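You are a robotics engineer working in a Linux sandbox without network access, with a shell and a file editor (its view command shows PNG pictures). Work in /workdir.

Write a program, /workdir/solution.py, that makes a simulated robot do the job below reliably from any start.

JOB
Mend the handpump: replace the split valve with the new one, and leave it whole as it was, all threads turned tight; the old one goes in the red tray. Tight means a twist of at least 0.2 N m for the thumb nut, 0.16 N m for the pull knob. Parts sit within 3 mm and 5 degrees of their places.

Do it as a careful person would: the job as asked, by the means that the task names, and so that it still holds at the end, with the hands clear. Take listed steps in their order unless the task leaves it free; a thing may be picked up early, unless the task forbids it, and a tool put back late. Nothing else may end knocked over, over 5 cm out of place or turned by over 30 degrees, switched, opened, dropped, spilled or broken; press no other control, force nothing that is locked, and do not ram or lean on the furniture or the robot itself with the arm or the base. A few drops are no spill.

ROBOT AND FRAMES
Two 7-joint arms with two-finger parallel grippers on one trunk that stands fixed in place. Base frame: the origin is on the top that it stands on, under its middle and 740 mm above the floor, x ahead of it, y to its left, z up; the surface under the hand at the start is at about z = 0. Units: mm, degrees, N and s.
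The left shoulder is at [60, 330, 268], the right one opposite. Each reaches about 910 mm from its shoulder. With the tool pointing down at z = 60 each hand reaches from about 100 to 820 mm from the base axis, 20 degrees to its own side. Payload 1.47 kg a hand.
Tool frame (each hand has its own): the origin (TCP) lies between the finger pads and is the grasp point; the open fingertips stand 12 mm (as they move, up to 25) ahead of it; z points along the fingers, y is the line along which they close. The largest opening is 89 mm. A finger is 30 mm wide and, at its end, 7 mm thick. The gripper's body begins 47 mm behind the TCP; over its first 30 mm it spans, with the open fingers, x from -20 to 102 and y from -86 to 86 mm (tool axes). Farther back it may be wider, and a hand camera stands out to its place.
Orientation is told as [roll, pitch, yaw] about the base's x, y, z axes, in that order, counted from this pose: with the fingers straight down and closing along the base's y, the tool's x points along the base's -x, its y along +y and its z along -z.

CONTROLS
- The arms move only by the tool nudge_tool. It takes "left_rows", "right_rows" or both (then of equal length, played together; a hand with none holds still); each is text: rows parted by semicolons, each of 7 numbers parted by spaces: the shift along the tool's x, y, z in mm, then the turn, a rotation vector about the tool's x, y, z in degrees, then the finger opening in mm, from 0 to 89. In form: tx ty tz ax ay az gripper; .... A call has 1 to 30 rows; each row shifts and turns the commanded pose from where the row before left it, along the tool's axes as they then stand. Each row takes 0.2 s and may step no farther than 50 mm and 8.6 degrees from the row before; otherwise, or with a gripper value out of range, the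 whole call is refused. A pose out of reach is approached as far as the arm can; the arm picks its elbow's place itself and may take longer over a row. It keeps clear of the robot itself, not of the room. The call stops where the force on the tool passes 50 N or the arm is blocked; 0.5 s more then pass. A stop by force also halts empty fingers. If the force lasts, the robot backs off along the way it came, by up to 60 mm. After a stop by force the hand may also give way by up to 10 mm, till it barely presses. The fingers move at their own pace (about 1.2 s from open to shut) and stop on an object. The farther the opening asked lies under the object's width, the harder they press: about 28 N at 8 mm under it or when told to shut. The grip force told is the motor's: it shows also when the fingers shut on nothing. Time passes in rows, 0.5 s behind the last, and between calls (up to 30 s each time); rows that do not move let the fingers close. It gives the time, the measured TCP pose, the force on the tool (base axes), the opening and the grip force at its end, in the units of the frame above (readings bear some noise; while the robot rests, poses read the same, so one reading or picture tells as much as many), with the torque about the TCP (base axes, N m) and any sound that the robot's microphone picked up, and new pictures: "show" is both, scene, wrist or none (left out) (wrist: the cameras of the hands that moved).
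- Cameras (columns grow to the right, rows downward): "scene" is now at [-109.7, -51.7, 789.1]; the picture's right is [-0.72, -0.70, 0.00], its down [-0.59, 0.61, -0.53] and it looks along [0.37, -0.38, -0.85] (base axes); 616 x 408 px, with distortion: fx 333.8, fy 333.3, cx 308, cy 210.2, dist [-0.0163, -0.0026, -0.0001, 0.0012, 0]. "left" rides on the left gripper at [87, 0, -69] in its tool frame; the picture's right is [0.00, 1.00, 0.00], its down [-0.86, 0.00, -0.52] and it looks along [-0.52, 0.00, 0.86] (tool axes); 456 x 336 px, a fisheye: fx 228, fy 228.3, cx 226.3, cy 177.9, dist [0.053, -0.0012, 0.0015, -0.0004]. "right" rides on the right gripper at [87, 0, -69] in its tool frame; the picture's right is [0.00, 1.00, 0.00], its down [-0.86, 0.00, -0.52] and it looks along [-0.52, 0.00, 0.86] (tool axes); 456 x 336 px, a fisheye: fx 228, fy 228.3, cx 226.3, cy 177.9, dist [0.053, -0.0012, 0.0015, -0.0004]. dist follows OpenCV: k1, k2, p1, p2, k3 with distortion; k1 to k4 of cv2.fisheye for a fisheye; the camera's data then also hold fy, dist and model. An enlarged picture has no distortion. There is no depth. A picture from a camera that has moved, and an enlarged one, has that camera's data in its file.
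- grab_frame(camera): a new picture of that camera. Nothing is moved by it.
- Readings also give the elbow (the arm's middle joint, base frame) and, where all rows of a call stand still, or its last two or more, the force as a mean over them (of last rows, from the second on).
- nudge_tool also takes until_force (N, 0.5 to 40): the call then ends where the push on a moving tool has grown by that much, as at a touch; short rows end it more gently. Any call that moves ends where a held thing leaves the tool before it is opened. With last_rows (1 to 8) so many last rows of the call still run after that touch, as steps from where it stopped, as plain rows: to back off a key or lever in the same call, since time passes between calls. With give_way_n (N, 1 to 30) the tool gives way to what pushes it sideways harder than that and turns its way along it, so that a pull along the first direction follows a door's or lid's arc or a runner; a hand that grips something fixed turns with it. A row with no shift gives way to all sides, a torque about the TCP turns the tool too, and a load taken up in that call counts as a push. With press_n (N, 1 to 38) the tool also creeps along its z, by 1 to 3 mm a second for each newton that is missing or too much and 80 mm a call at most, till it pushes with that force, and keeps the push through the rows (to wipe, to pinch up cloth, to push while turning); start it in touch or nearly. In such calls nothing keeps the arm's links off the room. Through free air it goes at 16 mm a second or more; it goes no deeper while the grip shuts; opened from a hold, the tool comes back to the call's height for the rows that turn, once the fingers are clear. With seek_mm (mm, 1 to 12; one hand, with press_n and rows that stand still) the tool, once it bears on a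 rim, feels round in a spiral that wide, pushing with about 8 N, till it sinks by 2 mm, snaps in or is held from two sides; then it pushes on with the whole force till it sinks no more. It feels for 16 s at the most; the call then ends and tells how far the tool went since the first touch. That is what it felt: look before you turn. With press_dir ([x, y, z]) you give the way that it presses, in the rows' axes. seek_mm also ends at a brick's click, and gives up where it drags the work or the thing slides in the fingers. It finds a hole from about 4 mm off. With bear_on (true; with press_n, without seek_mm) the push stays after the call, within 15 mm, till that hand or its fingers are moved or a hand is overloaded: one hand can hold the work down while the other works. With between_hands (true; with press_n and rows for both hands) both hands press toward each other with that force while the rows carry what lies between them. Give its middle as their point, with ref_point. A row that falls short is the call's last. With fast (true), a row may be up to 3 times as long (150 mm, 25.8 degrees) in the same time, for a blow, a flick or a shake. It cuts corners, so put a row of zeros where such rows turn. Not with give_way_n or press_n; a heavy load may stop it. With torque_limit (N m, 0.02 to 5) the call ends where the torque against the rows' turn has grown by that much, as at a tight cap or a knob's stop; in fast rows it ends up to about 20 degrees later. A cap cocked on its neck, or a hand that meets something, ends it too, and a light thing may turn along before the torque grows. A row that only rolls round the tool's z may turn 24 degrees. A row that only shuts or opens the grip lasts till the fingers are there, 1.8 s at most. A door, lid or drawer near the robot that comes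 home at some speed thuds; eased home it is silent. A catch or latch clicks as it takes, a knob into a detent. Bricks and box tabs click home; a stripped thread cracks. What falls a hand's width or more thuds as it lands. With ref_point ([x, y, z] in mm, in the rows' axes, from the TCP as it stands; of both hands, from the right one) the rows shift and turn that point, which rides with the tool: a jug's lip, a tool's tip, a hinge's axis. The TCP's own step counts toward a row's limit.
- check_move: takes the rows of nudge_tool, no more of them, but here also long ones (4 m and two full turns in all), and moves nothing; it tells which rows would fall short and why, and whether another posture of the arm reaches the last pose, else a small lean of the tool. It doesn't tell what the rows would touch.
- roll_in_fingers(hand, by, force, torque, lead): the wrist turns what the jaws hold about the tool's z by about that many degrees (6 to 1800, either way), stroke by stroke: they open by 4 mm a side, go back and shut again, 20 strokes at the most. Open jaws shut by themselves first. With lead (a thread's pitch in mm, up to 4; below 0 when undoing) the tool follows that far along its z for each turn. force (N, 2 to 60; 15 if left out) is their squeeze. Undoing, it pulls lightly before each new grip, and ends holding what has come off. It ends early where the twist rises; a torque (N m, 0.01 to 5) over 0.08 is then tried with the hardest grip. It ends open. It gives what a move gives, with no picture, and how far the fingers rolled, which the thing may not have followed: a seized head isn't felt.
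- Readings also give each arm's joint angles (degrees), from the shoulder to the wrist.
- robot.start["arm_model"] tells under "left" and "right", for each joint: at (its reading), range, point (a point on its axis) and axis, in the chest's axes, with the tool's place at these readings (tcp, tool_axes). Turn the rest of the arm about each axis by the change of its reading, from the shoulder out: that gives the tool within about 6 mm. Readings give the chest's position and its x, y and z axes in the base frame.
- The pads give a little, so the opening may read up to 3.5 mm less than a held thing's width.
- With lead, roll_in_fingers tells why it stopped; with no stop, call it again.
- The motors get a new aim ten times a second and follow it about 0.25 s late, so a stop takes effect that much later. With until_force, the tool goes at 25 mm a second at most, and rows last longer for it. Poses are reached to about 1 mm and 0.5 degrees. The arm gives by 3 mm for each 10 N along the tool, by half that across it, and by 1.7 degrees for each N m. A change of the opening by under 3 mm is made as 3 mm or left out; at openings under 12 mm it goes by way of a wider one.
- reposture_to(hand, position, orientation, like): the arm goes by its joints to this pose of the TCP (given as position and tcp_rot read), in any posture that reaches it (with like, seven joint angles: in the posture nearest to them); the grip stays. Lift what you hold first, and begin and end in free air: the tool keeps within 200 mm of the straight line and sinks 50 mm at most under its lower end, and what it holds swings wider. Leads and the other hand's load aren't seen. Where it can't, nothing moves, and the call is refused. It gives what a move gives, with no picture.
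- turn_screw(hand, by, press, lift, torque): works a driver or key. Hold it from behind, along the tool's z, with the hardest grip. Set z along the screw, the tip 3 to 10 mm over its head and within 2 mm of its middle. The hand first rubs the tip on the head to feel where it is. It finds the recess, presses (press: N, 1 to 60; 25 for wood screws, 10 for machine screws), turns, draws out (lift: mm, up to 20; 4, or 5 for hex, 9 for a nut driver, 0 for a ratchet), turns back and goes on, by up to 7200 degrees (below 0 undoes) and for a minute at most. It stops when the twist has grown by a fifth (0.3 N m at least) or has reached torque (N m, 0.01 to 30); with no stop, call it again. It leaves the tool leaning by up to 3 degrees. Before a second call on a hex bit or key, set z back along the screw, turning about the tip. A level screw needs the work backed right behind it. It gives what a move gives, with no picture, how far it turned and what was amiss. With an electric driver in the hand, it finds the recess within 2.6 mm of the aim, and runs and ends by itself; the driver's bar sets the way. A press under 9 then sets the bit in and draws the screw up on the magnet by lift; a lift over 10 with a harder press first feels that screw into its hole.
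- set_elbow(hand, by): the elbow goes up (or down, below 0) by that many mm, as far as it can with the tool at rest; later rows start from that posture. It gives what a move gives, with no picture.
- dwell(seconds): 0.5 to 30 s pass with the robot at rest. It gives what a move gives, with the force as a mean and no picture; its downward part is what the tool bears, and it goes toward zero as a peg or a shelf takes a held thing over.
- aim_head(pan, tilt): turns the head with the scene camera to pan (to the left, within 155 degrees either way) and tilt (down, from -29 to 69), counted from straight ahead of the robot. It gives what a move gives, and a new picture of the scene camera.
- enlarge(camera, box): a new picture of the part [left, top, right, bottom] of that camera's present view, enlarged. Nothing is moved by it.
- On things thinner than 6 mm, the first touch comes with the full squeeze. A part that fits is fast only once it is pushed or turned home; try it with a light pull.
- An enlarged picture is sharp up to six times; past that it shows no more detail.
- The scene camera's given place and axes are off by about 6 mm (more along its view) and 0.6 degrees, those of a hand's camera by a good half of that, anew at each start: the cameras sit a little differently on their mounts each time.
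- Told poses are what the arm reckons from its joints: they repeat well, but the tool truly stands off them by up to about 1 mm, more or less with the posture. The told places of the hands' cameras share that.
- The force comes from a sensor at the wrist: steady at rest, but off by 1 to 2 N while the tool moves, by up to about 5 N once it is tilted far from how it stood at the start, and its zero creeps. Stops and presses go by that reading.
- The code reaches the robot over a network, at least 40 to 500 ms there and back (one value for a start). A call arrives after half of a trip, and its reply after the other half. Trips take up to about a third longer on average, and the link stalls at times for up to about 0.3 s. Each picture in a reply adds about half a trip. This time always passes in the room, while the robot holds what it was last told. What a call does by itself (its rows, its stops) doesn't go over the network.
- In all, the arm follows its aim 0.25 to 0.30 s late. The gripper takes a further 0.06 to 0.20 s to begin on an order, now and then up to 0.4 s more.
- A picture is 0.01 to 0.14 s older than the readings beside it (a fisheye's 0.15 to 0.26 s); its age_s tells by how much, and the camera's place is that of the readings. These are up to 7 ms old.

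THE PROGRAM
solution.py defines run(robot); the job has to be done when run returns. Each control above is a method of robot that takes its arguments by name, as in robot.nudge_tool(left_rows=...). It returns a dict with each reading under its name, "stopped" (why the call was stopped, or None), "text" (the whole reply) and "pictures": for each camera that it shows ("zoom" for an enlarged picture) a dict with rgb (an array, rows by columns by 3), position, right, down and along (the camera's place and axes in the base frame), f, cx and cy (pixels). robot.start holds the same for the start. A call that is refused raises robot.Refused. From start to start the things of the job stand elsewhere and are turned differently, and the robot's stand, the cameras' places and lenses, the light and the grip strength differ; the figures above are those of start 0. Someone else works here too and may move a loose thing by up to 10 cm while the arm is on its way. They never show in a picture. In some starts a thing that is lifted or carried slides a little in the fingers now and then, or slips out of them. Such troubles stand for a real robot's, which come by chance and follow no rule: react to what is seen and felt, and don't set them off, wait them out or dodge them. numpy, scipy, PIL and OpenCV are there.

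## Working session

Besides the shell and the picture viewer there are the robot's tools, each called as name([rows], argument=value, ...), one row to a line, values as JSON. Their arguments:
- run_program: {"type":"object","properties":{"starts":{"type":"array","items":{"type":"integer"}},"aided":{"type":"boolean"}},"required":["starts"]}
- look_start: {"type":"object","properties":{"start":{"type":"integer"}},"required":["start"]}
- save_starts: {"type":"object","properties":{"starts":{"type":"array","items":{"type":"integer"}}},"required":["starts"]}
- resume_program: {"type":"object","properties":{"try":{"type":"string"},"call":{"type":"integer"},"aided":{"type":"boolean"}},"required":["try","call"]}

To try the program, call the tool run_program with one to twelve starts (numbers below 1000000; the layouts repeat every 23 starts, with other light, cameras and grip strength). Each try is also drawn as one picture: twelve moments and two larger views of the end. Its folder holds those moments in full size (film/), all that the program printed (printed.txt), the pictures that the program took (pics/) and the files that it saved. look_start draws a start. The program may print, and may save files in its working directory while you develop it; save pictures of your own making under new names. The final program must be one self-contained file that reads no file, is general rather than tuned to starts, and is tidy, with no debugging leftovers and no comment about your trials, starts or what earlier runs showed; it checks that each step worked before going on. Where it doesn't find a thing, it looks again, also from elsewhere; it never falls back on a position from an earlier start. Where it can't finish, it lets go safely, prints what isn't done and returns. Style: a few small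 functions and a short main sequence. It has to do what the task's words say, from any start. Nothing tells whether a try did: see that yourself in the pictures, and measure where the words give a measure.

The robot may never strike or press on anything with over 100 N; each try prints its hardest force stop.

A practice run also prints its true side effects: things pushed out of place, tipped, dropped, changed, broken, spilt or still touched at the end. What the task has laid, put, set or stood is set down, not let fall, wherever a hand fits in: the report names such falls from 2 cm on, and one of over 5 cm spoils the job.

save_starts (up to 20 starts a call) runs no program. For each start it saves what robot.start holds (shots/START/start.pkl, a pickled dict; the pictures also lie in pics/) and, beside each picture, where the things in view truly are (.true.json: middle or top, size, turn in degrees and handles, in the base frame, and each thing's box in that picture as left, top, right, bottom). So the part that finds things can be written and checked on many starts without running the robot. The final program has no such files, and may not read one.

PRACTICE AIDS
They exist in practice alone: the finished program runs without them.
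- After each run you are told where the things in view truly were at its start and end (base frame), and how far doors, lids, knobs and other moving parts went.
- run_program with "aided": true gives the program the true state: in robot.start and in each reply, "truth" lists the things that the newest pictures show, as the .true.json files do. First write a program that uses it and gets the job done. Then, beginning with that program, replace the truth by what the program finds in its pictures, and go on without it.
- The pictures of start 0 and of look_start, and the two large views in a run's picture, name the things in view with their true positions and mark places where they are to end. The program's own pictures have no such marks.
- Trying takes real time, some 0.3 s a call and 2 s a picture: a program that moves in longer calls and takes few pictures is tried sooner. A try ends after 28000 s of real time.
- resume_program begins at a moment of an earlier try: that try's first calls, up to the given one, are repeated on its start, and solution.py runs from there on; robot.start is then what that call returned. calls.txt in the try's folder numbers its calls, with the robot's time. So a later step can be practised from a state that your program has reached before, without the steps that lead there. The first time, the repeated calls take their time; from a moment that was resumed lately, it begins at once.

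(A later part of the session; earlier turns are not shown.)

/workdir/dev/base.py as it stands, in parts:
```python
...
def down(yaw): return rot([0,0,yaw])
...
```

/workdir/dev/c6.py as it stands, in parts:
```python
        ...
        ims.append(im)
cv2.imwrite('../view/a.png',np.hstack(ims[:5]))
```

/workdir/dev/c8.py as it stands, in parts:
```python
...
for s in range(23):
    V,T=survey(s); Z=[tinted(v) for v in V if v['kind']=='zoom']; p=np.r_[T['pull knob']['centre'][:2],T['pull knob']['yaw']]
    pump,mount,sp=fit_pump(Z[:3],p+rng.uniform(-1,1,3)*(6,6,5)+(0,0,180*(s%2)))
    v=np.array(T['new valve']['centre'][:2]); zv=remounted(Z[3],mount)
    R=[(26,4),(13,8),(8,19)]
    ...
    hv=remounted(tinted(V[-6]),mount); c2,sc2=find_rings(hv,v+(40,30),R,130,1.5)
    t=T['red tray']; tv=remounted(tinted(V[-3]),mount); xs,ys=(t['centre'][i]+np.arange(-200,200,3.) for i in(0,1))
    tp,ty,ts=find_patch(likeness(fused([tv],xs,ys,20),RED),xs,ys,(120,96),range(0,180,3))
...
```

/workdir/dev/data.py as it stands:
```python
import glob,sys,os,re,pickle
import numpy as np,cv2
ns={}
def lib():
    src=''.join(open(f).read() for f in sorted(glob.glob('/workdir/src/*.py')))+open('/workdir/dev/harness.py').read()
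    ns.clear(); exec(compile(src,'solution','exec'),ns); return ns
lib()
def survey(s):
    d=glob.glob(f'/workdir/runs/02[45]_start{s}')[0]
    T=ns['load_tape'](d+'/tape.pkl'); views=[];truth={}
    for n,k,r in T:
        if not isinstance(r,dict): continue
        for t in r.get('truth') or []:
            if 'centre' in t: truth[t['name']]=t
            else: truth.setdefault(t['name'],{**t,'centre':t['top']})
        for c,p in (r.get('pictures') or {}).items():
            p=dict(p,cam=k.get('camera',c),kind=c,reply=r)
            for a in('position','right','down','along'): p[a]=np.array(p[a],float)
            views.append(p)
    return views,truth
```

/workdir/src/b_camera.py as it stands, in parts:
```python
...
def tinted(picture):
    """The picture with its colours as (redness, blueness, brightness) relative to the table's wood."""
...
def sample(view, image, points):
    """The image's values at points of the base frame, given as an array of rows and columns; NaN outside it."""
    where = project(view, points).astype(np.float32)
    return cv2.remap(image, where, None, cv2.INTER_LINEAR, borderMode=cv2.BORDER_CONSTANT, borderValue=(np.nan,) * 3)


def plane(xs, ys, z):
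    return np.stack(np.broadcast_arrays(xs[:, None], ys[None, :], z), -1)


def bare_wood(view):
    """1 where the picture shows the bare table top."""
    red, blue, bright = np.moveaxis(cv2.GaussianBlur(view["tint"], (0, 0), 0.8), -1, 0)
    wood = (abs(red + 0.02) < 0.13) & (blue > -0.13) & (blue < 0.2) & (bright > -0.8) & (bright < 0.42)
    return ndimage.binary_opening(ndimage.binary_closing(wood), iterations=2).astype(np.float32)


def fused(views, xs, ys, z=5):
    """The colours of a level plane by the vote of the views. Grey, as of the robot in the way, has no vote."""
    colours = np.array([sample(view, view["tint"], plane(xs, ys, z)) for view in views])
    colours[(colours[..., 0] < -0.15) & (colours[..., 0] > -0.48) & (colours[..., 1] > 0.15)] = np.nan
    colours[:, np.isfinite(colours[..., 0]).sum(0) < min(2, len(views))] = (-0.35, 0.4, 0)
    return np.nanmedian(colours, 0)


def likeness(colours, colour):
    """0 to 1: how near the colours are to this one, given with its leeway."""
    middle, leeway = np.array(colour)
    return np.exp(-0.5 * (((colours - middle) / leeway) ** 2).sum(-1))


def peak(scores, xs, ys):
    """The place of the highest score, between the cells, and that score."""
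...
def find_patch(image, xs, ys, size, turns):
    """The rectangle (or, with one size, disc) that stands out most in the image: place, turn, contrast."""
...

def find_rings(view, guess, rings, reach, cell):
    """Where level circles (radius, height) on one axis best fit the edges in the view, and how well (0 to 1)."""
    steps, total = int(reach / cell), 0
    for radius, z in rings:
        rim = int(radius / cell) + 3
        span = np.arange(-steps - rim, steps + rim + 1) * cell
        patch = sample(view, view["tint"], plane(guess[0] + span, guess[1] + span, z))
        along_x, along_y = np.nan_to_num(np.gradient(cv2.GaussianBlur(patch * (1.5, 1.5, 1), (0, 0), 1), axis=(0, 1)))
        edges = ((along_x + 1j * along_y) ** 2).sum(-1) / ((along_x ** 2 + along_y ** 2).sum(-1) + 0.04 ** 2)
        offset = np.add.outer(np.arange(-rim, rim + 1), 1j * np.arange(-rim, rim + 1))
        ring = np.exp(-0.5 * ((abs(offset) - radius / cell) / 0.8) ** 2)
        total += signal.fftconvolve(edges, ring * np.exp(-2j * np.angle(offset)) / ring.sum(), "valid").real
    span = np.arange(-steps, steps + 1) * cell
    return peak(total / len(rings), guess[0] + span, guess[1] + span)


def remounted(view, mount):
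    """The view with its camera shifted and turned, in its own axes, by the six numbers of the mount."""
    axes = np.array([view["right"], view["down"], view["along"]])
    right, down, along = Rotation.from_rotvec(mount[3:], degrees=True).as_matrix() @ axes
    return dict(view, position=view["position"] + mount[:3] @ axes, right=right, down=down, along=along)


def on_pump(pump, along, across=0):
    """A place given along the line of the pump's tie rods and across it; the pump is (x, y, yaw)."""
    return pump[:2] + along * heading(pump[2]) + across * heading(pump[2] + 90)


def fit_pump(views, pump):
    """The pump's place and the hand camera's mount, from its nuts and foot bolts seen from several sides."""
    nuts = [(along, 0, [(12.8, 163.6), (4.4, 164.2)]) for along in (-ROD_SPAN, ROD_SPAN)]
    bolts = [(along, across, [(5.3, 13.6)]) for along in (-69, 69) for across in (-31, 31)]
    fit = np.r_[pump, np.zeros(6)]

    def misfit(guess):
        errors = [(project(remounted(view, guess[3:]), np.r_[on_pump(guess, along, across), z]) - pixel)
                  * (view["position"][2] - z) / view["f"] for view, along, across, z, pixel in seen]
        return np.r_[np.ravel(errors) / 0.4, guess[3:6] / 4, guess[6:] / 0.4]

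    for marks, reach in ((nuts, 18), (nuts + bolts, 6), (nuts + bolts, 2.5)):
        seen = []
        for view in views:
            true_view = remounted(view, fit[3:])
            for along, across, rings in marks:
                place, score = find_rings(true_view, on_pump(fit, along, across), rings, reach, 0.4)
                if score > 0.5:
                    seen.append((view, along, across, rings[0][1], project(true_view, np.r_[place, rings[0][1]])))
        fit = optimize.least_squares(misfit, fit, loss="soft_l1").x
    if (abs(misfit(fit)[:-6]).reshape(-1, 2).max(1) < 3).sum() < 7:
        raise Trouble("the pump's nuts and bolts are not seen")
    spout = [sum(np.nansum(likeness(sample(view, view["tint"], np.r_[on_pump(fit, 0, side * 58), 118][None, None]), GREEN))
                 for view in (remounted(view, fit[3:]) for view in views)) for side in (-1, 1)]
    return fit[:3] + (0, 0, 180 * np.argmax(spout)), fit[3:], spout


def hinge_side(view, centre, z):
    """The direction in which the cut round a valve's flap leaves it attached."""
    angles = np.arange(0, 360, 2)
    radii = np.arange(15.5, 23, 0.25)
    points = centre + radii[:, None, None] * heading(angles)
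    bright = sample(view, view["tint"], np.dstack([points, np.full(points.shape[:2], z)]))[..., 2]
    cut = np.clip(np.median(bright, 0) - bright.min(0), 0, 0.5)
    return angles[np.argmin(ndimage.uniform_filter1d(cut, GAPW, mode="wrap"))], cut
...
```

```bash
cd /workdir; cut -c1-170 runs/017_start2/printed.txt; cut -c1-170 runs/018_start2/printed.txt | head -8; cat runs/025_start17/printed.txt; python3 - <<'E'
import pickle
s=pickle.load(open('shots/2/start.pkl','rb'))
print(s['arm_model']['right'])
import json,glob
for t in json.load(open(glob.glob('shots/2/*scene*.true.json')[0])) if glob.glob('shots/2/*scene*.true.json') else []: print(t)
print(glob.glob('shots/2/*'),glob.glob('shots/2/*/*'))
E
```

```text
(0) [ 0.   0.7 -0.4] 459.5 l [177.3, 30.7, 329.6] [-0.4, 0.1, -0.1] e [ 0.   0.3 -0.2] F [0.3, 0.2, -8.0] T [-0.01, 0.04, 0.0] w 39.2 
(0) [-0.5  0.1  0.5] 462.9 l [176.8, 30.5, 305.5] [-0.4, 0.1, -0.1] e [-0.2  0.1  0.2] F [0.3, 0.0, -8.1] T [0.01, 0.07, 0.0] w 39.2 
    [('pump plunger', [180.0, 30.0, 213.0], -90.0, 1), ('spout head', [158.0, 30.0, 162.0], -89.0, 1), ('red gasket', [180.0, 30.0, 187.0], -89.0, 1), ('guide plate', [18
(0) [-0.2 -0.   1.1] 466.7 l [176.9, 30.4, 281.1] [-0.4, 0.1, -0.1] e [-0.1 -0.   0.5] F [0.4, 0.0, -7.6] T [0.0, 0.08, -0.02] w 39.2 
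(0) [-0.4 -0.3  0.2] 469.0 l [176.6, 30.1, 265.2] [-0.3, 0.1, -0.1] e [-0.2 -0.2  0.1] F [0.7, 0.0, -8.1] T [0.04, 0.12, -0.02] w 39.2 
(0) [ 0.3 -0.4  4.8] 471.4 l [177.1, 29.9, 254.8] [-0.3, 0.1, -0.1] e [ 0.3 -0.4  0. ] F [0.3, 0.3, -6.3] T [0.02, 0.04, 0.0] w 39.2 stopped in row 8 (left hand): the for
    [('pump plunger', [180.0, 30.0, 162.0], -90.0, 1), ('spout head', [158.0, 30.0, 111.0], -89.0, 0), ('red gasket', [180.0, 30.0, 137.0], -89.0, 0), ('guide plate', [18
(0) [ 0.4 -0.3  4.7] 473.4 l [177.2, 30.0, 254.7] [-0.2, 0.1, -0.1] e [ 0.4 -0.3  0. ] F [0.3, 0.3, -6.9] T [0.06, 0.06, -0.01] w 39.2 stopped in row 3 (left hand): the f
    [('pump plunger', [180.0, 30.0, 162.0], -90.0, 1), ('spout head', [158.0, 30.0, 111.0], -90.0, 0), ('red gasket', [180.0, 30.0, 136.0], -90.0, 0), ('guide plate', [18
(0) [ 0.5 -0.3 29.8] 475.0 l [177.3, 30.0, 254.8] [-0.3, 0.1, -0.1] e [ 0.5 -0.3  0. ] F [0.8, 0.1, -7.0] T [0.05, 0.1, -0.01] w 39.2 stopped in row 3 (left hand): the fo
(0) [ 0.6 -0.3 54.6] 476.3 l [177.4, 30.0, 254.6] [-0.3, 0.1, -0.1] e [ 0.6 -0.3  0. ] F [0.4, 0.0, -6.4] T [0.0, 0.05, 0.0] w 39.2 stopped in row 3 (left hand): the forc
    [('pump plunger', [180.0, 30.0, 162.0], -90.0, 1), ('spout head', [159.0, 30.0, 111.0], -90.0, 0), ('red gasket', [180.0, 30.0, 136.0], -90.0, 0), ('guide plate', [18
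478.0 l [177.4, 30.0, 254.5] [-0.3, 0.1, -0.1] e [ 0.6 -0.3 -0.1] F [0.3, -0.2, 0.2] T [0.02, 0.05, 0.0] w 59.5 
    [('pump plunger', [179.0, 30.0, 115.0], -90.0, 1), ('spout head', [159.0, 30.0, 111.0], -90.0, 0), ('red gasket', [180.0, 30.0, 136.0], -90.0, 0), ('guide plate', [18
(0) [-0.7  0.5  0.3] 490.4 l [118.3, 149.5, 31.3] [0.2, 0.5, 90.1] e [-0.3  0.2  0.1] F [0.4, 0.1, 0.2] T [-0.01, 0.06, 0.0] w 39.5 
492.0 l [118.3, 149.6, 31.3] [0.2, 0.5, 90.1] e [-0.3  0.3  0.1] F [0.3, 0.1, 0.3] T [-0.01, 0.08, 0.0] w 23.5 
    [('thumb nut', [181.0, 82.0, 228.0], -109.0, 1), ('thumb nut', [171.0, 159.0, 8.0], -158.0, 0)]
(1) [ 0.2 -0.1  0.2] 499.5 l [180.2, 81.9, 203.2] [0.2, 0.1, 137.8] e [ 0. -0.  0.] F [0.2, 0.0, -0.1] T [-0.01, 0.03, 0.0] w 23.5 
(0) [ 0.1  0.2 10.1] 502.6 l [180.1, 82.2, 185.1] [0.2, 0.1, 137.8] e [0.  0.2 0. ] F [0.1, -0.1, 0.6] T [0.05, 0.02, -0.01] w 23.5 stopped in row 12 (left hand): the for
    [('thumb nut', [180.0, 82.0, 162.0], -109.0, 0), ('thumb nut', [171.0, 159.0, 8.0], -158.0, 0)]
0 [180.3, 82.2, 184.8] 41.7 F [-0.2, 1.8, 5.5] T 0.02 None sim 1.6
1 [180.5, 82.4, 183.2] 41.8 F [3.9, 3.9, 0.5] T 0.02 None sim 1.6
    [('thumb nut', [180.0, 82.0, 162.0], 64.0, 0), ('thumb nut', [171.0, 159.0, 8.0], -158.0, 0)]
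2 [180.6, 82.4, 182.4] 42.0 F [3.6, 2.9, 0.7] T 0.02 None sim 1.7
3 [180.3, 82.6, 182.0] 42.0 F [3.1, 0.8, 0.1] T 0.02 None sim 1.6
4 [180.2, 82.4, 181.6] 42.0 F [-0.2, -0.4, 0.0] T 0.01 None sim 1.6
5 [180.3, 82.4, 181.9] 41.8 F [0.8, -0.4, 0.0] T 0.02 None sim 1.6
6 [180.4, 82.1, 181.0] 42.0 F [2.5, 0.8, 0.0] T 0.02 None sim 1.6
7 [180.4, 82.3, 180.5] 42.0 F [2.5, 0.5, 0.2] T 0.01 None sim 1.6
8 [180.3, 82.4, 180.5] 41.8 F [2.8, 0.9, 0.0] T 0.02 None sim 1.6
    [('thumb nut', [180.0, 82.0, 159.0], 154.0, 0), ('thumb nut', [171.0, 159.0, 8.0], -158.0, 0)]
9 [180.3, 82.5, 180.1] 42.0 F [2.3, 1.1, 0.2] T 0.02 None sim 1.6
10 [180.5, 82.7, 180.1] 41.8 F [3.7, 4.0, 1.4] T 0.02 None sim 1.6
11 [180.7, 82.3, 178.7] 41.7 F [3.1, 1.1, 0.2] T 0.02 None sim 1.6
12 [180.4, 82.4, 179.4] 41.7 F [2.6, 2.2, 2.5] T 0.02 None sim 1.6
13 [180.5, 82.4, 178.2] 41.9 F [3.9, 4.5, 0.5] T 0.02 None sim 1.6
14 [180.3, 82.3, 178.2] 41.8 F [2.8, 1.3, 2.5] T 0.02 None sim 1.6
15 [180.2, 82.1, 177.5] 41.8 F [3.9, 0.8, 0.0] T 0.02 None sim 1.6
16 [180.4, 82.5, 177.7] 41.6 F [3.0, 1.0, 2.6] T 0.02 None sim 1.5
17 [180.1, 82.1, 176.4] 42.0 F [3.1, 0.6, 0.3] T 0.0 None sim 2.0
18 [180.5, 82.4, 176.9] 41.8 F [3.3, 3.1, 1.3] T 0.01 None sim 1.6
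19 [180.6, 82.6, 176.2] 41.8 F [3.4, 3.4, 1.0] T 0.02 None sim 1.6
20 [180.2, 82.3, 175.7] 41.8 F [0.7, -1.1, 0.4] T -0.03 None sim 1.7
21 [180.2, 82.3, 175.3] 42.0 F [0.0, -1.1, 0.4] T -0.03 None sim 1.6
22 [180.0, 82.1, 174.8] 41.7 F [-0.6, -0.8, 0.3] T -0.01 None sim 1.7
23 [180.0, 82.4, 174.5] 41.8 F [-0.3, -0.1, 0.7] T -0.02 None sim 1.6
24 [180.5, 82.5, 173.9] 42.1 F [3.4, 3.7, 0.4] T 0.03 None sim 2.1
25 [180.6, 82.6, 173.4] 41.9 F [3.7, 3.6, 0.2] T 0.02 None sim 1.6
26 [180.6, 82.6, 172.9] 42.2 F [0.6, -0.3, 0.6] T 0.0 stopped in row 4 (left hand): the torque grew by the amount asked; the commanded pose is now the measured one sim 2.
ight_joint angles: [-31.0, 11.8, -4.9, 55.9, 1.3, 112.2, -5.4]
right_elbow: [153.0, -391.0, 544.0]
left joints allow a turn about the tool's z of: [170.0, -310.0]
chest position: [0.1, -0.1, 267.9]
chest axes: [[1.0, 0.0, 0.0], [0.0, 1.0, 0.0], [0.0, 0.0, 1.0]]
head pan, tilt: [-2.3, 70.1]
stopped in row 4 (left hand): the torque grew by the amount asked; the commanded pose is now the measured one
    [('thumb nut', [180.0, 82.0, 154.0], -26.0, 0), ('thumb nut', [171.0, 159.0, 8.0], -158.0, 0)]
639.9 l [180.9, 82.6, 173.0] [-0.2, 0.1, 42.2] e [0.  0.1 0. ] F [0.6, -0.1, 0.3] T [0.02, 0.09, 0.0] w 32.8 
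(0) [-0.3  0.  -0.2] 642.7 l [179.7, 82.0, 177.8] [-0.3, 0.1, 115.1] e [-0.1  0.  -0. ] F [0.4, -0.2, 0.1] T [0.02, 0.06, -0.01] w 32.8 
644.3 l [179.8, 82.2, 177.5] [-0.4, 0.1, 115.0] e [ 0.   0.2 -0.3] F [2.2, 0.6, 0.2] T [0.04, 0.09, 0.0] w 25.2 
0 115.0 T 0.01 28.0 [-26.0] ['left_mean force: [2.29, 0.69, 0.18]', 'right_mean force: [0.08, 0.05, -0.74]']
3 112.2 T -0.03 27.5 [-29.0] ['left_mean force: [1.13, 0.27, 0.17]', 'right_mean force: [0.05, 0.08, -0.76]']
3 109.1 T 0.01 28.1 [-32.0] ['left_mean force: [0.18, -0.25, 0.5]', 'right_mean force: [0.03, 0.07, -0.76]']
3 106.1 T -0.02 28.4 [-35.0] ['left_mean force: [0.02, -0.2, 0.56]', 'right_mean force: [0.04, 0.14, -0.76]']
3 103.1 T -0.03 27.1 [-38.0] ['left_mean force: [0.69, 0.21, 0.51]', 'right_mean force: [0.01, 0.15, -0.74]']
right
{'at': [65.96, -24.14, -24.93, 100.66, -10.11, 101.22, -139.1], 'range': [[-175.0, 175.0], [-116.0, 118.0], [-175.0, 175.0], [-3.0, 181.0], [-175.0, 175.0], [-95.0, 178.0], [-175.0, 175.0]], 'point': [[60.0, -330.0, 0.0], [60.0, -330.0, 0.0], [11.2, -439.4, 267.4], [49.1, -408.8, 286.9], [300.3, -208.6, 428.7], [300.3, -208.6, 428.7], [357.8, -158.7, 331.8]], 'axis': [[0.0, 0.0, 1.0], [-0.9132, 0.4074, 0.0], [-0.1666, -0.3734, 0.9126], [-0.6715, 0.7207, 0.1723], [0.7404, 0.6431, 0.1957], [-0.6558, 0.755, 0.0002], [0.0006, 0.0009, -1.0]], 'slides': [False, False, False, False, False, False, False], 'tcp': [357.9, -158.5, 182.0], 'tool_axes': [[-1.0, -0.0013, -0.0006], [-0.0013, 1.0, 0.0009], [0.0006, 0.0009, -1.0]]}
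['shots/2/start.pkl', 'shots/2/pics'] ['shots/2/pics/000_scene.png', 'shots/2/pics/000_left.json', 'shots/2/pics/000_left.png', 'shots/2/pics/000_scene.json', 'shots/2/pics/000_scene.true.json', 'shots/2/pics/000_right.true.json', 'shots/2/pics/000_right.png', 'shots/2/pics/000_left.true.json', 'shots/2/pics/000_right.json']
```

```bash
cd /workdir/dev; time python3 c3.py | cut -c1-150 | head -30
```

```text
 0   2.3  -0.7 y  0 s0.64 2nd 0.12 |   1.9  -1.0 y  0 s0.77 2nd 0.00 |   2.1  -0.4 y  0 s0.39 2nd 0.11
 1   3.2  -1.5 y  0 s0.61 2nd 0.11 |   3.3  -2.5 y  2 s0.75 2nd 0.01 |   8.0   3.9 y  0 s0.49 2nd 0.17
 2   2.1   1.1 y  0 s0.71 2nd 0.18 |  -0.6  -0.5 y  0 s0.80 2nd 0.02 |   1.6   1.3 y  0 s0.35 2nd 0.29
 3   2.6   3.6 y  0 s0.60 2nd 0.10 |   5.0   6.4 y  0 s0.70 2nd 0.00 |   2.8   3.1 y  0 s0.42 2nd 0.20
 4   1.1   0.5 y  0 s0.62 2nd 0.22 |   0.5  -2.7 y  0 s0.53 2nd 0.01 |   1.6  -1.3 y  0 s0.27 2nd 0.13
 5   4.4   0.7 y  0 s0.65 2nd 0.13 |   3.5  -3.0 y  2 s0.71 2nd 0.00 |   5.7   1.2 y  0 s0.41 2nd 0.13
 6   1.4   0.7 y -5 s0.62 2nd 0.10 |  -3.0   1.2 y  2 s0.69 2nd 0.00 |  -2.0   6.3 y  0 s0.37 2nd 0.08
 7   0.8  -5.1 y  0 s0.63 2nd 0.19 |  -0.2  -5.4 y -1 s0.67 2nd 0.00 |   0.3  -2.0 y  0 s0.34 2nd 0.25
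 8  -0.1   0.7 y  0 s0.65 2nd 0.17 |  -0.7   1.8 y -2 s0.81 2nd 0.01 |  -1.6   0.2 y  0 s0.39 2nd 0.17
 9   3.0  -3.1 y  0 s0.63 2nd 0.17 |   0.4  -2.9 y  2 s0.72 2nd 0.00 |   2.2  -2.5 y  0 s0.41 2nd 0.16
10   1.0   1.0 y  0 s0.62 2nd 0.20 |   2.7  -0.1 y  0 s0.75 2nd 0.01 |   4.4  -0.1 y  0 s0.34 2nd 0.13
11  -1.8  -2.0 y -5 s0.66 2nd 0.12 |  -1.2  -1.1 y -2 s0.84 2nd 0.01 |  -1.2  -0.9 y  0 s0.37 2nd 0.19
12   0.5   0.0 y  0 s0.70 2nd 0.16 |  -0.7  -0.2 y -1 s0.81 2nd 0.01 | 202.1 686.9 y  0 s0.22 2nd 0.17
13   2.2   2.4 y  0 s0.60 2nd 0.09 |   0.1   4.7 y -2 s0.81 2nd 0.01 |  -0.5   3.5 y  0 s0.44 2nd 0.15
14   4.3   3.0 y  5 s0.55 2nd 0.15 |   2.1   3.1 y -2 s0.48 2nd 0.01 |   6.0   2.3 y  0 s0.39 2nd 0.30
15   2.6   1.1 y  0 s0.55 2nd 0.14 |   0.9   5.2 y  0 s0.70 2nd 0.00 |   0.6   3.3 y  0 s0.36 2nd 0.12
16   2.9  -0.7 y -5 s0.65 2nd 0.10 |   0.6  -0.7 y  3 s0.62 2nd 0.00 |  -2.0  -1.2 y  0 s0.27 2nd 0.12
17  -1.6   2.1 y -5 s0.61 2nd 0.10 |  -4.1   2.2 y -3 s0.82 2nd 0.00 |  -0.4   1.1 y  0 s0.29 2nd 0.09
18  -0.6  -0.2 y  0 s0.56 2nd 0.14 |  -2.6   1.0 y  0 s0.67 2nd 0.01 |  -0.9   0.7 y  0 s0.38 2nd 0.24
19   2.5   3.3 y  0 s0.59 2nd 0.09 |   0.1  -0.0 y -2 s0.68 2nd 0.01 |   0.4   3.6 y  0 s0.39 2nd 0.16
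20   5.1  -2.6 y  0 s0.54 2nd 0.05 |   5.2  -0.7 y -4 s0.73 2nd 0.00 |  -0.1  -4.1 y  0 s0.44 2nd 0.20
21   5.1   1.0 y  0 s0.70 2nd 0.17 |   0.1   2.9 y  3 s0.81 2nd 0.01 |   4.6   4.0 y  0 s0.28 2nd 0.15
22  -0.2   0.1 y  0 s0.54 2nd 0.09 |  -1.9   5.6 y -5 s0.66 2nd 0.04 |   0.6  -3.1 y  0 s0.34 2nd 0.17
real	0m30.306s
user	0m29.813s
sys	0m0.684s
```

View /workdir/view/a.png

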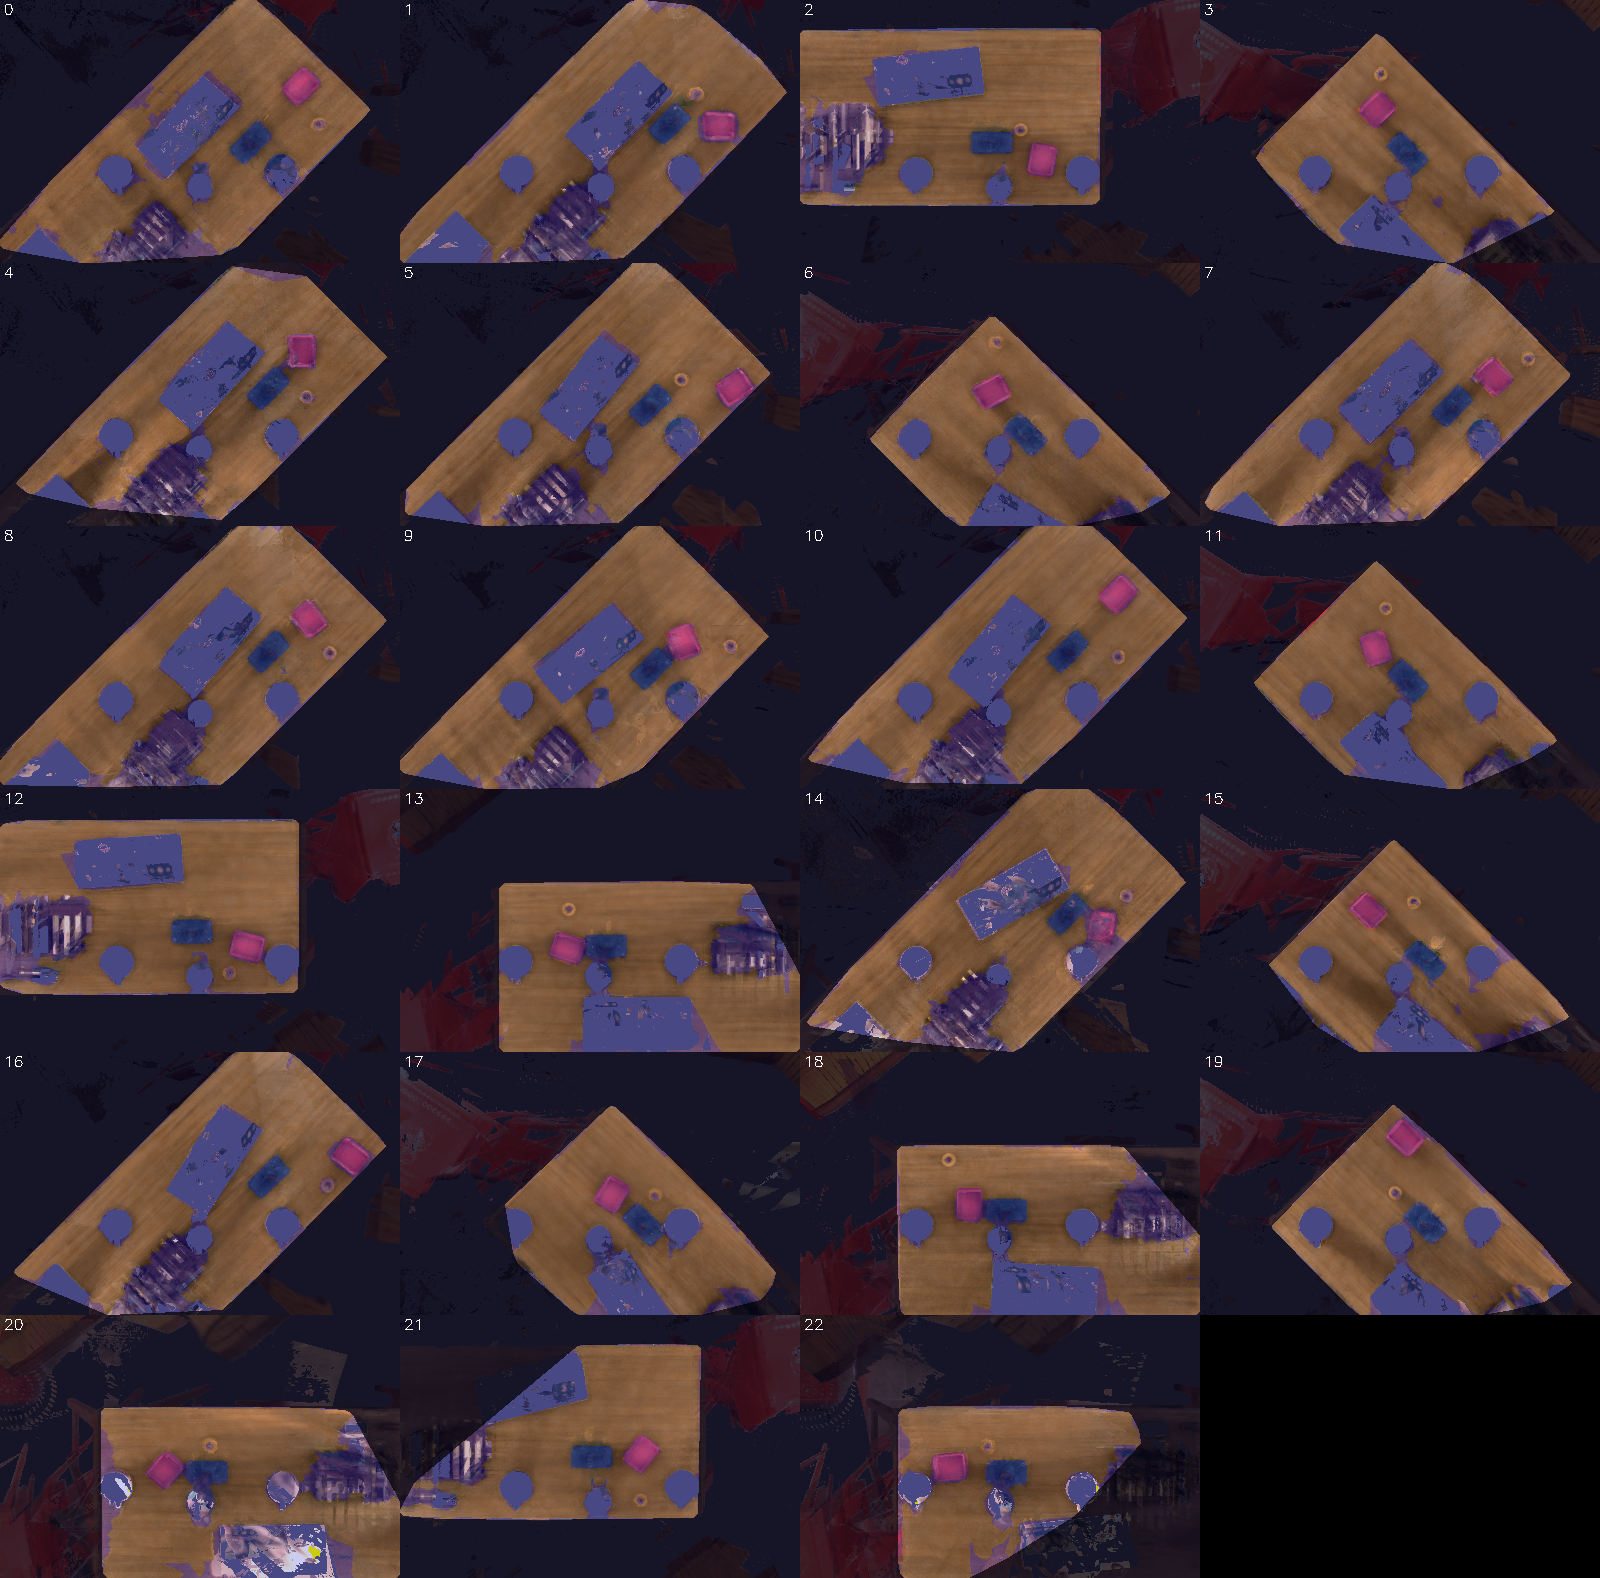

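```bash
cd /workdir; cp -r src src_old1
cat > src/a_motion.py <<'E'
"""Mend the handpump: open it, swap the split valve for the new one, close it and tighten its threads."""
from dataclasses import dataclass

import cv2
import numpy as np
from scipy import ndimage, optimize, signal
from scipy.spatial.transform import Rotation

# The pump, in mm. Its two tie rods lie on a line through its axis; heights are above the table.
ROD_SPAN, ROD_TOP, PITCH = 52, 166, 1.25
THREAD_START, NUT_HOME = 154.5, 147
HEAD_RISE, PLATE_TOP = 46.5, 57.5
NUT_TWIST, KNOB_TWIST = 0.3, 0.24

# Colours as (redness, blueness, brightness) relative to the table's wood, each with its leeway.
GREEN = (-0.63, 0.15, -0.3), (0.15, 0.25, 0.7)
RED = (0.6, 0.2, -0.1), (0.2, 0.2, 0.6)
TAN = (0, -0.2, 0.38), (0.12, 0.12, 0.25)

# The hand as discs: offset toward its camera, along its jaws and toward the arm's base; radius; height over the TCP.
HAND = [(0, 0, 0, 34, -26), (0, 55, 0, 26, 20), (0, -55, 0, 26, 20), (0, 0, 0, 60, 42), (92, 0, 0, 20, 47),
        (-45, 0, 0, 30, 80), (0, 0, 76, 55, 185), (0, 0, 160, 55, 210)]
XS, YS, TALL = np.arange(-300, 750, 4.0), np.arange(-800, 800, 4.0), 280


class Trouble(Exception):
    """A step did not work."""


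def require(condition, complaint):
    if not condition:
        raise Trouble(complaint)


def wrap(angle):
    return (angle + 180) % 360 - 180


def heading(angle):
    return np.stack([np.cos(np.radians(angle)), np.sin(np.radians(angle))], -1)


def bearing(vector):
    return np.degrees(np.arctan2(vector[..., 1], vector[..., 0]))


def apart(a, b):
    return np.linalg.norm(np.asarray(a)[..., :2] - np.asarray(b)[..., :2], axis=-1)


def at_height(pose, z):
    return np.r_[pose[:2], z, pose[3]]


def tool_axes(roll, pitch, yaw):
    return Rotation.from_euler("xyz", [roll, pitch, yaw], degrees=True).as_matrix() @ np.diag([-1.0, 1.0, -1.0])


def eased(steps):
    """Fractions of a way of so many steps, with shorter ones at both ends."""
    count = int(np.ceil(steps))
    if count < 2:
        return np.ones(1)
    pace = np.r_[0.35, 0.7, np.ones(count - 2), 0.7, 0.35]
    return np.cumsum(pace) / pace.sum()


# ---------------------------------------------------------------- moving

class Arm:
    """One arm with its tool pointing down. A pose is (x, y, z, yaw)."""

    def __init__(self, robot, side):
        self.robot, self.side = robot, side
        model = robot.start["arm_model"][side]
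        self.base, self.roll_sense = np.array(model["point"][0][:2]), np.sign(model["axis"][6][2])
        self.note(robot.start)
        self.aim, self.aim_lean, self.grip = self.pose.copy(), self.lean.copy(), 89

    def note(self, reply):
        def read(name):
            return np.array(reply[f"{self.side}_{name}"], float)
        self.pose = np.r_[read("position"), read("tcp_rot")[2]]
        self.lean = read("tcp_rot")[:2]
        self.force = np.array(reply.get(f"{self.side}_mean force", read("contact_force")), float)
        self.twist, self.width, self.joints = read("ft_torque")[2], float(read("width")), read("joint angles")
        return reply

    def wrist_angle(self, pose):
        """0 where the hand's camera faces away from the arm's base."""
        return wrap(pose[..., 3] - bearing(pose[..., :2] - self.base) - 180)

    def facing(self, xy, z, wrist):
        return np.r_[xy[:2], z, bearing(xy[:2] - self.base) + 180 + wrist]

    def rows(self, poses, grips):
        """The rows that lead the commanded pose through these poses, as a call's argument."""
        rows, place, axes = [], self.aim[:3], tool_axes(*self.aim_lean, self.aim[3])
        for pose, grip in zip(poses, grips):
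            goal = tool_axes(0, 0, pose[3])
            turn = Rotation.from_matrix(axes.T @ goal).as_rotvec(degrees=True)
            rows.append(" ".join(f"{v:.3f}" for v in (*axes.T @ (pose[:3] - place), *turn, grip)))
            place, axes = pose[:3], goal
        return {f"{self.side}_rows": "; ".join(rows)}

    def play(self, poses, grips=None, **options):
        """Run through the poses; tells whether a touch or twist asked for in the options ended it."""
        poses = np.array(poses, float)
        grips = np.broadcast_to(self.grip if grips is None else grips, len(poses))
        for i in range(0, len(poses), 30):
            part = poses[i:i + 30]
            reply = self.note(self.robot.nudge_tool(**self.rows(part, grips[i:i + 30]), **options))
            self.aim, self.aim_lean, self.grip = part[-1].copy(), np.zeros(2), grips[i:i + 30][-1]
            if reply["stopped"] or "out of reach" in reply["text"]:
                self.aim, self.aim_lean = self.pose.copy(), self.lean.copy()
                require(options and reply["stopped"], f"the arm was stopped: {reply['stopped'] or 'out of reach'}")
                return True
        return False

    def line(self, goal, step):
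        """Poses along a straight line, which starts and ends gently."""
        change = np.r_[goal[:3] - self.aim[:3], wrap(goal[3] - self.aim[3])]
        return self.aim + np.outer(eased(max(np.linalg.norm(change[:3]) / step, abs(change[3]) / 8)), change)

    def arc(self, goal, step):
        """Poses that lead round the arm's base, the wrist staying within its range."""
        start, end = (np.r_[apart(pose, self.base), bearing(pose[:2] - self.base), pose[2], self.wrist_angle(pose)]
                      for pose in (self.aim, goal))
        roll = self.joints[6] * self.roll_sense
        start[3] = roll + wrap(start[3] - roll)
        change = end - start
        length = np.linalg.norm([change[0], np.radians(change[1]) * max(start[0], end[0]), change[2]])
        radius, angle, z, wrist = (start + np.outer(eased(max(length / step, abs(change[1] + change[3]) / 8)), change)).T
        return np.c_[self.base + radius[:, None] * heading(angle), z, angle + 180 + wrist]

    def fly(self, poses):
        """Run through free air, where the readings tell how far the commanded pose has drifted."""
        self.play(poses)
        self.aim[:3] += 0.5 * (self.pose[:3] - self.aim[:3])
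        self.aim[3] += 0.5 * wrap(self.pose[3] - self.aim[3])
        self.aim_lean = 0.5 * self.lean

    def level(self, z, step=30):
        self.fly(self.line(at_height(self.aim, z), step))

    def centre(self, goal):
        for _ in range(4):
            self.fly(self.line(goal, 15))
            if apart(self.pose, goal) < 0.35:
                break

    def feel(self, goal, force, step=1.5):
        """Go straight toward the goal; tells whether something stopped the tool, twice in the same place."""
        touch = np.inf
        while self.play(self.line(goal, step), until_force=force):
            if np.linalg.norm(self.pose[:3] - touch) < 0.6:
                return True
            touch = self.pose[:3]
        return False

    def seek(self):
        """Feel round for the hole that the held thing has missed."""
        if not self.play([self.aim] * 3, press_n=8, seek_mm=4):
            self.aim, self.aim_lean = self.pose.copy(), self.lean.copy()

    def jaws(self, opening):
        self.play([self.aim], opening)

    def bears(self):
        """The steady downward pull on the tool."""
        self.play([self.aim] * 3)
        return -self.force[2]

    def raise_elbow(self):
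        self.note(self.robot.set_elbow(hand=self.side, by=200))

    def reaches(self, poses):
        """Whether the arm can swing to the first pose and go straight on through the others."""
        way = self.arc(poses[0], 45)
        way = np.vstack([way[np.linspace(0, len(way) - 1, 7).astype(int)[1:]], *poses[1:]])
        return "every row is in reach" in self.robot.check_move(**self.rows(way, [self.grip] * len(way)))["text"]
E
python3 - <<'E'
import re
s=open('/workdir/src/b_camera.py').read()
s=s[:s.index('def hinge_side')]
s=s.replace('''def find_rings(view, guess, rings, reach, cell):
    """Where level circles (radius, height) on one axis best fit the edges in the view, and how well (0 to 1)."""''','''def find_rings(view, guess, rings, reach, cell, taken=()):
    """Where level circles (radius, height) on one axis best fit the edges in the view, and how well (0 to 1)."""''')
s=s.replace('''    span = np.arange(-steps, steps + 1) * cell
    return peak(total / len(rings), guess[0] + span, guess[1] + span)''','''    xs, ys = np.add.outer(guess[:2], np.arange(-steps, steps + 1) * cell)
    for place in taken:
        total[apart(plane(xs, ys, 0), place) < 20] = 0
    return peak(total / len(rings), xs, ys)''')
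i=s.index("    if (abs(misfit(fit)[:-6])")
s=s[:i]+'''    require((abs(misfit(fit)[:-6]).reshape(-1, 2).max(1) < 3).sum() >= 7, "the pump's nuts and bolts are not seen")
    return fit[:3], fit[3:]


def spout_side(views, pump):
    """The pump's yaw, counted so that its spout points a quarter turn clockwise from it."""
    green = []
    for side in (-1, 1):
        spout = np.array([[np.r_[on_pump(pump, along, side * across), 118] for across in range(48, 70, 3)]
                          for along in (-3, 0, 3)])
        seen = [likeness(sample(view, view["tint"], spout), GREEN).mean() for view in views]
        green.append(np.nanmin(seen) + np.nanmean(seen))
    return pump[2] + 180 * np.argmax(green)


def valve_yaw(view, place):
    """A valve's yaw, told by the gap in the cut round its flap."""
    angles = np.arange(0, 360, 2)
    points = place[:2] + np.arange(15.5, 23, 0.25)[:, None, None] * heading(angles)
    bright = sample(view, view["tint"], np.dstack([points, np.full(points.shape[:2], place[2] + 4)]))[..., 2]
    cut = np.nan_to_num(np.median(bright, 0) - bright.min(0))
    gap = np.clip(1 - cut / (0.5 * np.median(cut) + 1e-6), 0, 1) > 0
    rough = angles[np.argmax(ndimage.uniform_filter1d(gap * 1.0, 45, mode="wrap"))]
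    return bearing((gap * (abs(wrap(angles - rough)) < 60)) @ heading(angles)) - 90


def ear_holes(view, pose, yaw):
    """The middle (x, y) and the yaw of the guide plate that hangs under the tool, from the holes in its two ears."""
    z = pose[2] + PLATE_TOP - 165
    found = [find_rings(view, on_pump(np.r_[pose[:2], yaw], along), [(5.25, z)], 9, 0.3) for along in (-ROD_SPAN, ROD_SPAN)]
    (first, second), scores = zip(*found)
    scale, camera = 2 * ROD_SPAN / apart(first, second), view["position"][:2]
    require(min(scores) > 0.4 and abs(scale - 1) < 0.05, "the holes in the guide plate are not seen")
    return camera + ((first + second) / 2 - camera) * scale, bearing(second - first)
'''
open('/workdir/src/b_camera.py','w').write(s)
E
cat > src/c_bench.py <<'E'


# ---------------------------------------------------------------- the bench

@dataclass(eq=False)
class Thing:
    """Something on the table, as an upright cylinder; its place is the middle of its foot."""
    name: str
    radius: float
    height: float
    place: np.ndarray = None
    yaw: float = 0


@dataclass(eq=False)
class Part(Thing):
    rings: tuple = ()   # round edges to know it by: radius, height over its foot
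    hold: float = 0     # the TCP's height over its foot in the grip
    width: float = 0    # where it is gripped
    gap: float = 0      # the opening to take it and let it go
    grips: tuple = ()   # the tool's yaws, from the pump's, at which the hand fits there
    seat: np.ndarray = None


def new_parts():
    between_rods = (33, -33, 147, -147)
    nuts = [Part(f"{which} thumb nut", 13, 17, rings=((12.8, 16.6), (4.4, 16.6)), hold=31, width=24.5, gap=33, grips=(0, 180))
            for which in ("first", "second")]
    head = Part("head", 75, 177, rings=((20, 164), (18, 171), (16, 174)), hold=165, width=39.5, gap=60, grips=(90, -90))
    barrel = Part("barrel", 27, 68, rings=((26, 68), (23, 68)), hold=76, width=51.5, gap=68, grips=between_rods)
    valves = [Part(f"{which} valve", 26, 19, rings=((26, 4), (13, 8), (8, 19)), hold=35, width=16, gap=26, grips=between_rods)
              for which in ("split", "new")]
    return nuts, head, barrel, *valves


class Bench:
    """A map of the table top. What is neither bare wood nor a known thing counts as tall."""

    def __init__(self, views):
        self.cells, self.colours, self.things = plane(XS, YS, 0), fused(views, XS, YS), []
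        votes = sum((sample(view, bare_wood(view), self.cells) > 0.5) * 1 for view in views)
        wood = ndimage.binary_opening(votes >= 2, iterations=3)
        patches = ndimage.label(wood)[0]
        table = patches == np.argmax(np.bincount(patches[wood]))
        self.top = cv2.fillConvexPoly(table * np.uint8(0), cv2.convexHull(cv2.findNonZero(table * np.uint8(1))), 1) > 0
        self.bare = ndimage.binary_opening(table & (votes >= 3), iterations=3)
        self.to_edge = 4 * ndimage.distance_transform_edt(self.bare)

    def patches(self, colour, size, turns, count):
        """The likeliest places and turns of a thing of this colour and size, the best first."""
        image = likeness(self.colours, colour) * self.top
        for _ in range(count):
            place, turn, contrast = find_patch(image, XS, YS, size, turns)
            image[apart(self.cells, place) < 0.7 * size[0]] = 0
            yield place, turn

    def mark_tall(self, bases):
        unknown = self.top & ~self.bare
        for place, radius in [(thing.place, thing.radius + 20) for thing in self.things] + [(base, 100) for base in bases]:
            unknown &= apart(self.cells, place) > radius
        self.to_tall = 4 * ndimage.distance_transform_edt(~ndimage.binary_opening(unknown, iterations=5))

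    @staticmethod
    def at(image, xy):
        return ndimage.map_coordinates(image, [(xy[..., 0] - XS[0]) / 4, (xy[..., 1] - YS[0]) / 4], order=0, mode="nearest")

    def room(self, poses, base, load=None, skip=()):
        """For each pose, the least gap that the hand and its load leave to what stands on the table."""
        discs = np.array(HAND + ([(0, 0, 0, load.radius, -load.hold)] if load else [])).T[..., None]
        directions = heading(poses[:, 3] + 180), heading(poses[:, 3] + 90), heading(bearing(base - poses[:, :2]))
        middle = poses[:, :2] + sum(offset[..., None] * direction for offset, direction in zip(discs, directions))
        radius, bottom = discs[3], poses[:, 2] + discs[4]
        gaps = [np.maximum(self.at(self.to_tall, middle) - radius, bottom - TALL)]
        gaps += [np.maximum(apart(middle, thing.place) - thing.radius - radius, bottom - thing.place[2] - thing.height)
                 for thing in self.things if thing is not load and thing not in skip]
        return np.min(gaps, (0, 1))
E
cat > dev/c10.py <<'E'
from data import *
globals().update(ns)
ims=[]
for s in range(23):
    V,T=survey(s); W=[tinted(v) for v in V[3:13]]
    b=Bench(W)
    P=Thing('p',90,166,np.r_[T['pull knob']['centre'][:2],0]); Tr=Thing('t',75,24,np.r_[T['red tray']['centre'][:2],0]); N=Thing('n',26,19,np.r_[T['new valve']['centre'][:2],0])
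    b.things=[P,Tr,N]; b.mark_tall([np.array([60,330]),np.array([60,-330]),np.array([0,0])])
    rank=[round(float(apart(p,N.place))) for p,_ in b.patches(TAN,(52,),[0],4)]
    Z=[tinted(v) for v in V[13:] if v['kind']=='zoom']; F=[tinted(v) for v in V[13:] if v['kind']!='zoom']
    Zp=[z for z in Z if abs(z['position'][2]-339)<8]; Fp=[z for z in F if abs(z['position'][2]-339)<8]
    p,y=next(b.patches(GREEN,(165,88),range(0,180,5),1))
    pump,mount=fit_pump(Zp,np.r_[p,y])
    o=[]
    for vs in(Zp,Fp):
        vs=[remounted(v,mount) for v in vs]; green=[]
        for side in (-1, 1):
            spout = np.array([[np.r_[on_pump(np.r_[pump[:2],T['pull knob']['yaw']], along, side * across), 118] for across in range(48, 70, 3)] for along in (-3, 0, 3)])
            o.append(np.round([likeness(sample(view, view["tint"], spout), GREEN).mean() for view in vs],2))
    zv=[remounted(z,mount) for z in Z if abs(z['position'][2]-199)<8]
    vy=None
    if zv:
        pl,sc=find_rings(zv[0],N.place,((26,4),(13,8),(8,19)),12,.4); vy=round(wrap(valve_yaw(zv[0],np.r_[pl,0])-T['new valve']['yaw']),1)
    print(s,rank,*o,vy)
    C=b.colours
    im=np.clip(np.exp(np.dstack([C[...,1]-.4,0*C[...,0],C[...,0]+.35])+C[...,2:])*90,0,255); im[~b.bare]=im[~b.bare]*.8+(60,0,0); im[~b.top]*=.3; im[b.to_tall==0]=(0,255,0)
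    ims.append(cv2.putText(np.ascontiguousarray(im[::-1,::-1]).astype(np.uint8),str(s),(3,14),0,.5,(255,255,255)))
ims.append(ims[0]*0)
cv2.imwrite('../view/a.png',cv2.resize(np.vstack([np.hstack(ims[i:i+4]) for i in range(0,24,4)]),None,fx=.7,fy=.7,interpolation=cv2.INTER_AREA))
E
cd dev; time python3 c10.py
```

```text
0 [2, 212, 745, 824] [0.62 0.   0.68] [0.  0.2 0. ] [0.54 0.   0.64] [0.   0.22 0.  ] 0.0
1 [9, 953, 839, 1219] [0.59 0.   0.63] [0.32 0.19 0.  ] [0.56 0.   0.57] [0.25 0.19 0.01] 1.0
2 [2, 580, 817, 869] [0.   0.67 0.71] [0.25 0.   0.  ] [0.   0.62 0.63] [0.28 0.   0.  ] 1.0
3 [4, 860, 788, 821] [0.62 0.44 0.53] [0.   0.01 0.1 ] [0.6  0.44 0.45] [0.   0.   0.12] 1.0
4 [2, 878, 995, 955] [0.51 0.02 0.61] [0.01 0.1  0.  ] [0.55 0.   0.52] [0.01 0.09 0.  ] -1.0
5 [6, 935, 677, 647] [0.53 0.   0.61] [0.  0.2 0. ] [0.43 0.   0.53] [0.   0.19 0.  ] -2.0
6 [7, 847, 603, 859] [0.64 0.44 0.47] [0.03 0.1  0.02] [0.56 0.41 0.44] [0.02 0.11 0.02] 0.0
7 [2, 1140, 871, 520] [0.55 0.   0.6 ] [0.   0.23 0.  ] [0.48 0.   0.49] [0.   0.18 0.  ] 1.0
8 [2, 966, 78, 846] [0.57 0.   0.64] [0.01 0.28 0.  ] [0.58 0.   0.6 ] [0.01 0.23 0.  ] -1.0
9 [3, 813, 786, 790] [0.65 0.   0.68] [0.   0.16 0.01] [0.56 0.   0.65] [0.   0.13 0.  ] -1.0
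10 [4, 923, 83, 1036] [0.64 0.   0.63] [0.01 0.19 0.  ] [0.64 0.   0.58] [0.01 0.18 0.  ] 0.0
11 [2, 784, 846, 578] [0.67 0.5  0.55] [0.   0.01 0.11] [0.6  0.43 0.46] [0.   0.01 0.12] 1.0
12 [716, 2, 824, 641] [0.   0.66 0.69] [0.28 0.   0.  ] [0.   0.6  0.59] [0.27 0.   0.  ] 0.0
13 [4, 708, 652, 932] [0.   0.64 0.73] [0.3  0.05 0.  ] [0.   0.62 0.8 ] [0.23 0.06 0.  ] -2.0
14 [6, 552, 888, 166] [0.58 0.   0.63] [0.29 0.22 0.01] [0.57 0.   0.59] [0.24 0.28 0.01] -2.0
15 [3, 183, 299, 589] [0.61 0.42 0.39] [0.02 0.01 0.01] [0.51 0.38 0.37] [0.02 0.03 0.02] 0.0
16 [2, 943, 1271, 789] [0.58 0.   0.57] [0.01 0.15 0.  ] [0.54 0.   0.45] [0.01 0.1  0.  ] 1.0
17 [539, 1, 662, 473] [0.67 0.53 0.56] [0.01 0.06 0.  ] [0.68 0.51 0.54] [0.01 0.07 0.  ] -1.0
18 [1, 769, 454, 394] [0.   0.57 0.74] [0.26 0.05 0.  ] [0.   0.53 0.79] [0.2  0.03 0.  ] 0.0
19 [4, 635, 538, 850] [0.64 0.42 0.51] [0.02 0.02 0.01] [0.58 0.36 0.48] [0.01 0.09 0.01] -1.0
20 [4, 502, 276, 421] [0.   0.57 0.77] [0.3  0.06 0.  ] [0.   0.55 0.81] [0.22 0.05 0.  ] 1.0
21 [6, 956, 760, 348] [0.11 0.59 0.63] [0.18 0.   0.  ] [0.11 0.54 0.54] [0.15 0.   0.  ] -1.0
22 [3, 626, 453, 423] [0.   0.56 0.74] [0.19 0.05 0.  ] [0.   0.54 0.72] [0.18 0.05 0.  ] -2.0
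real	0m27.063s
user	0m25.491s
sys	0m0.991s
```

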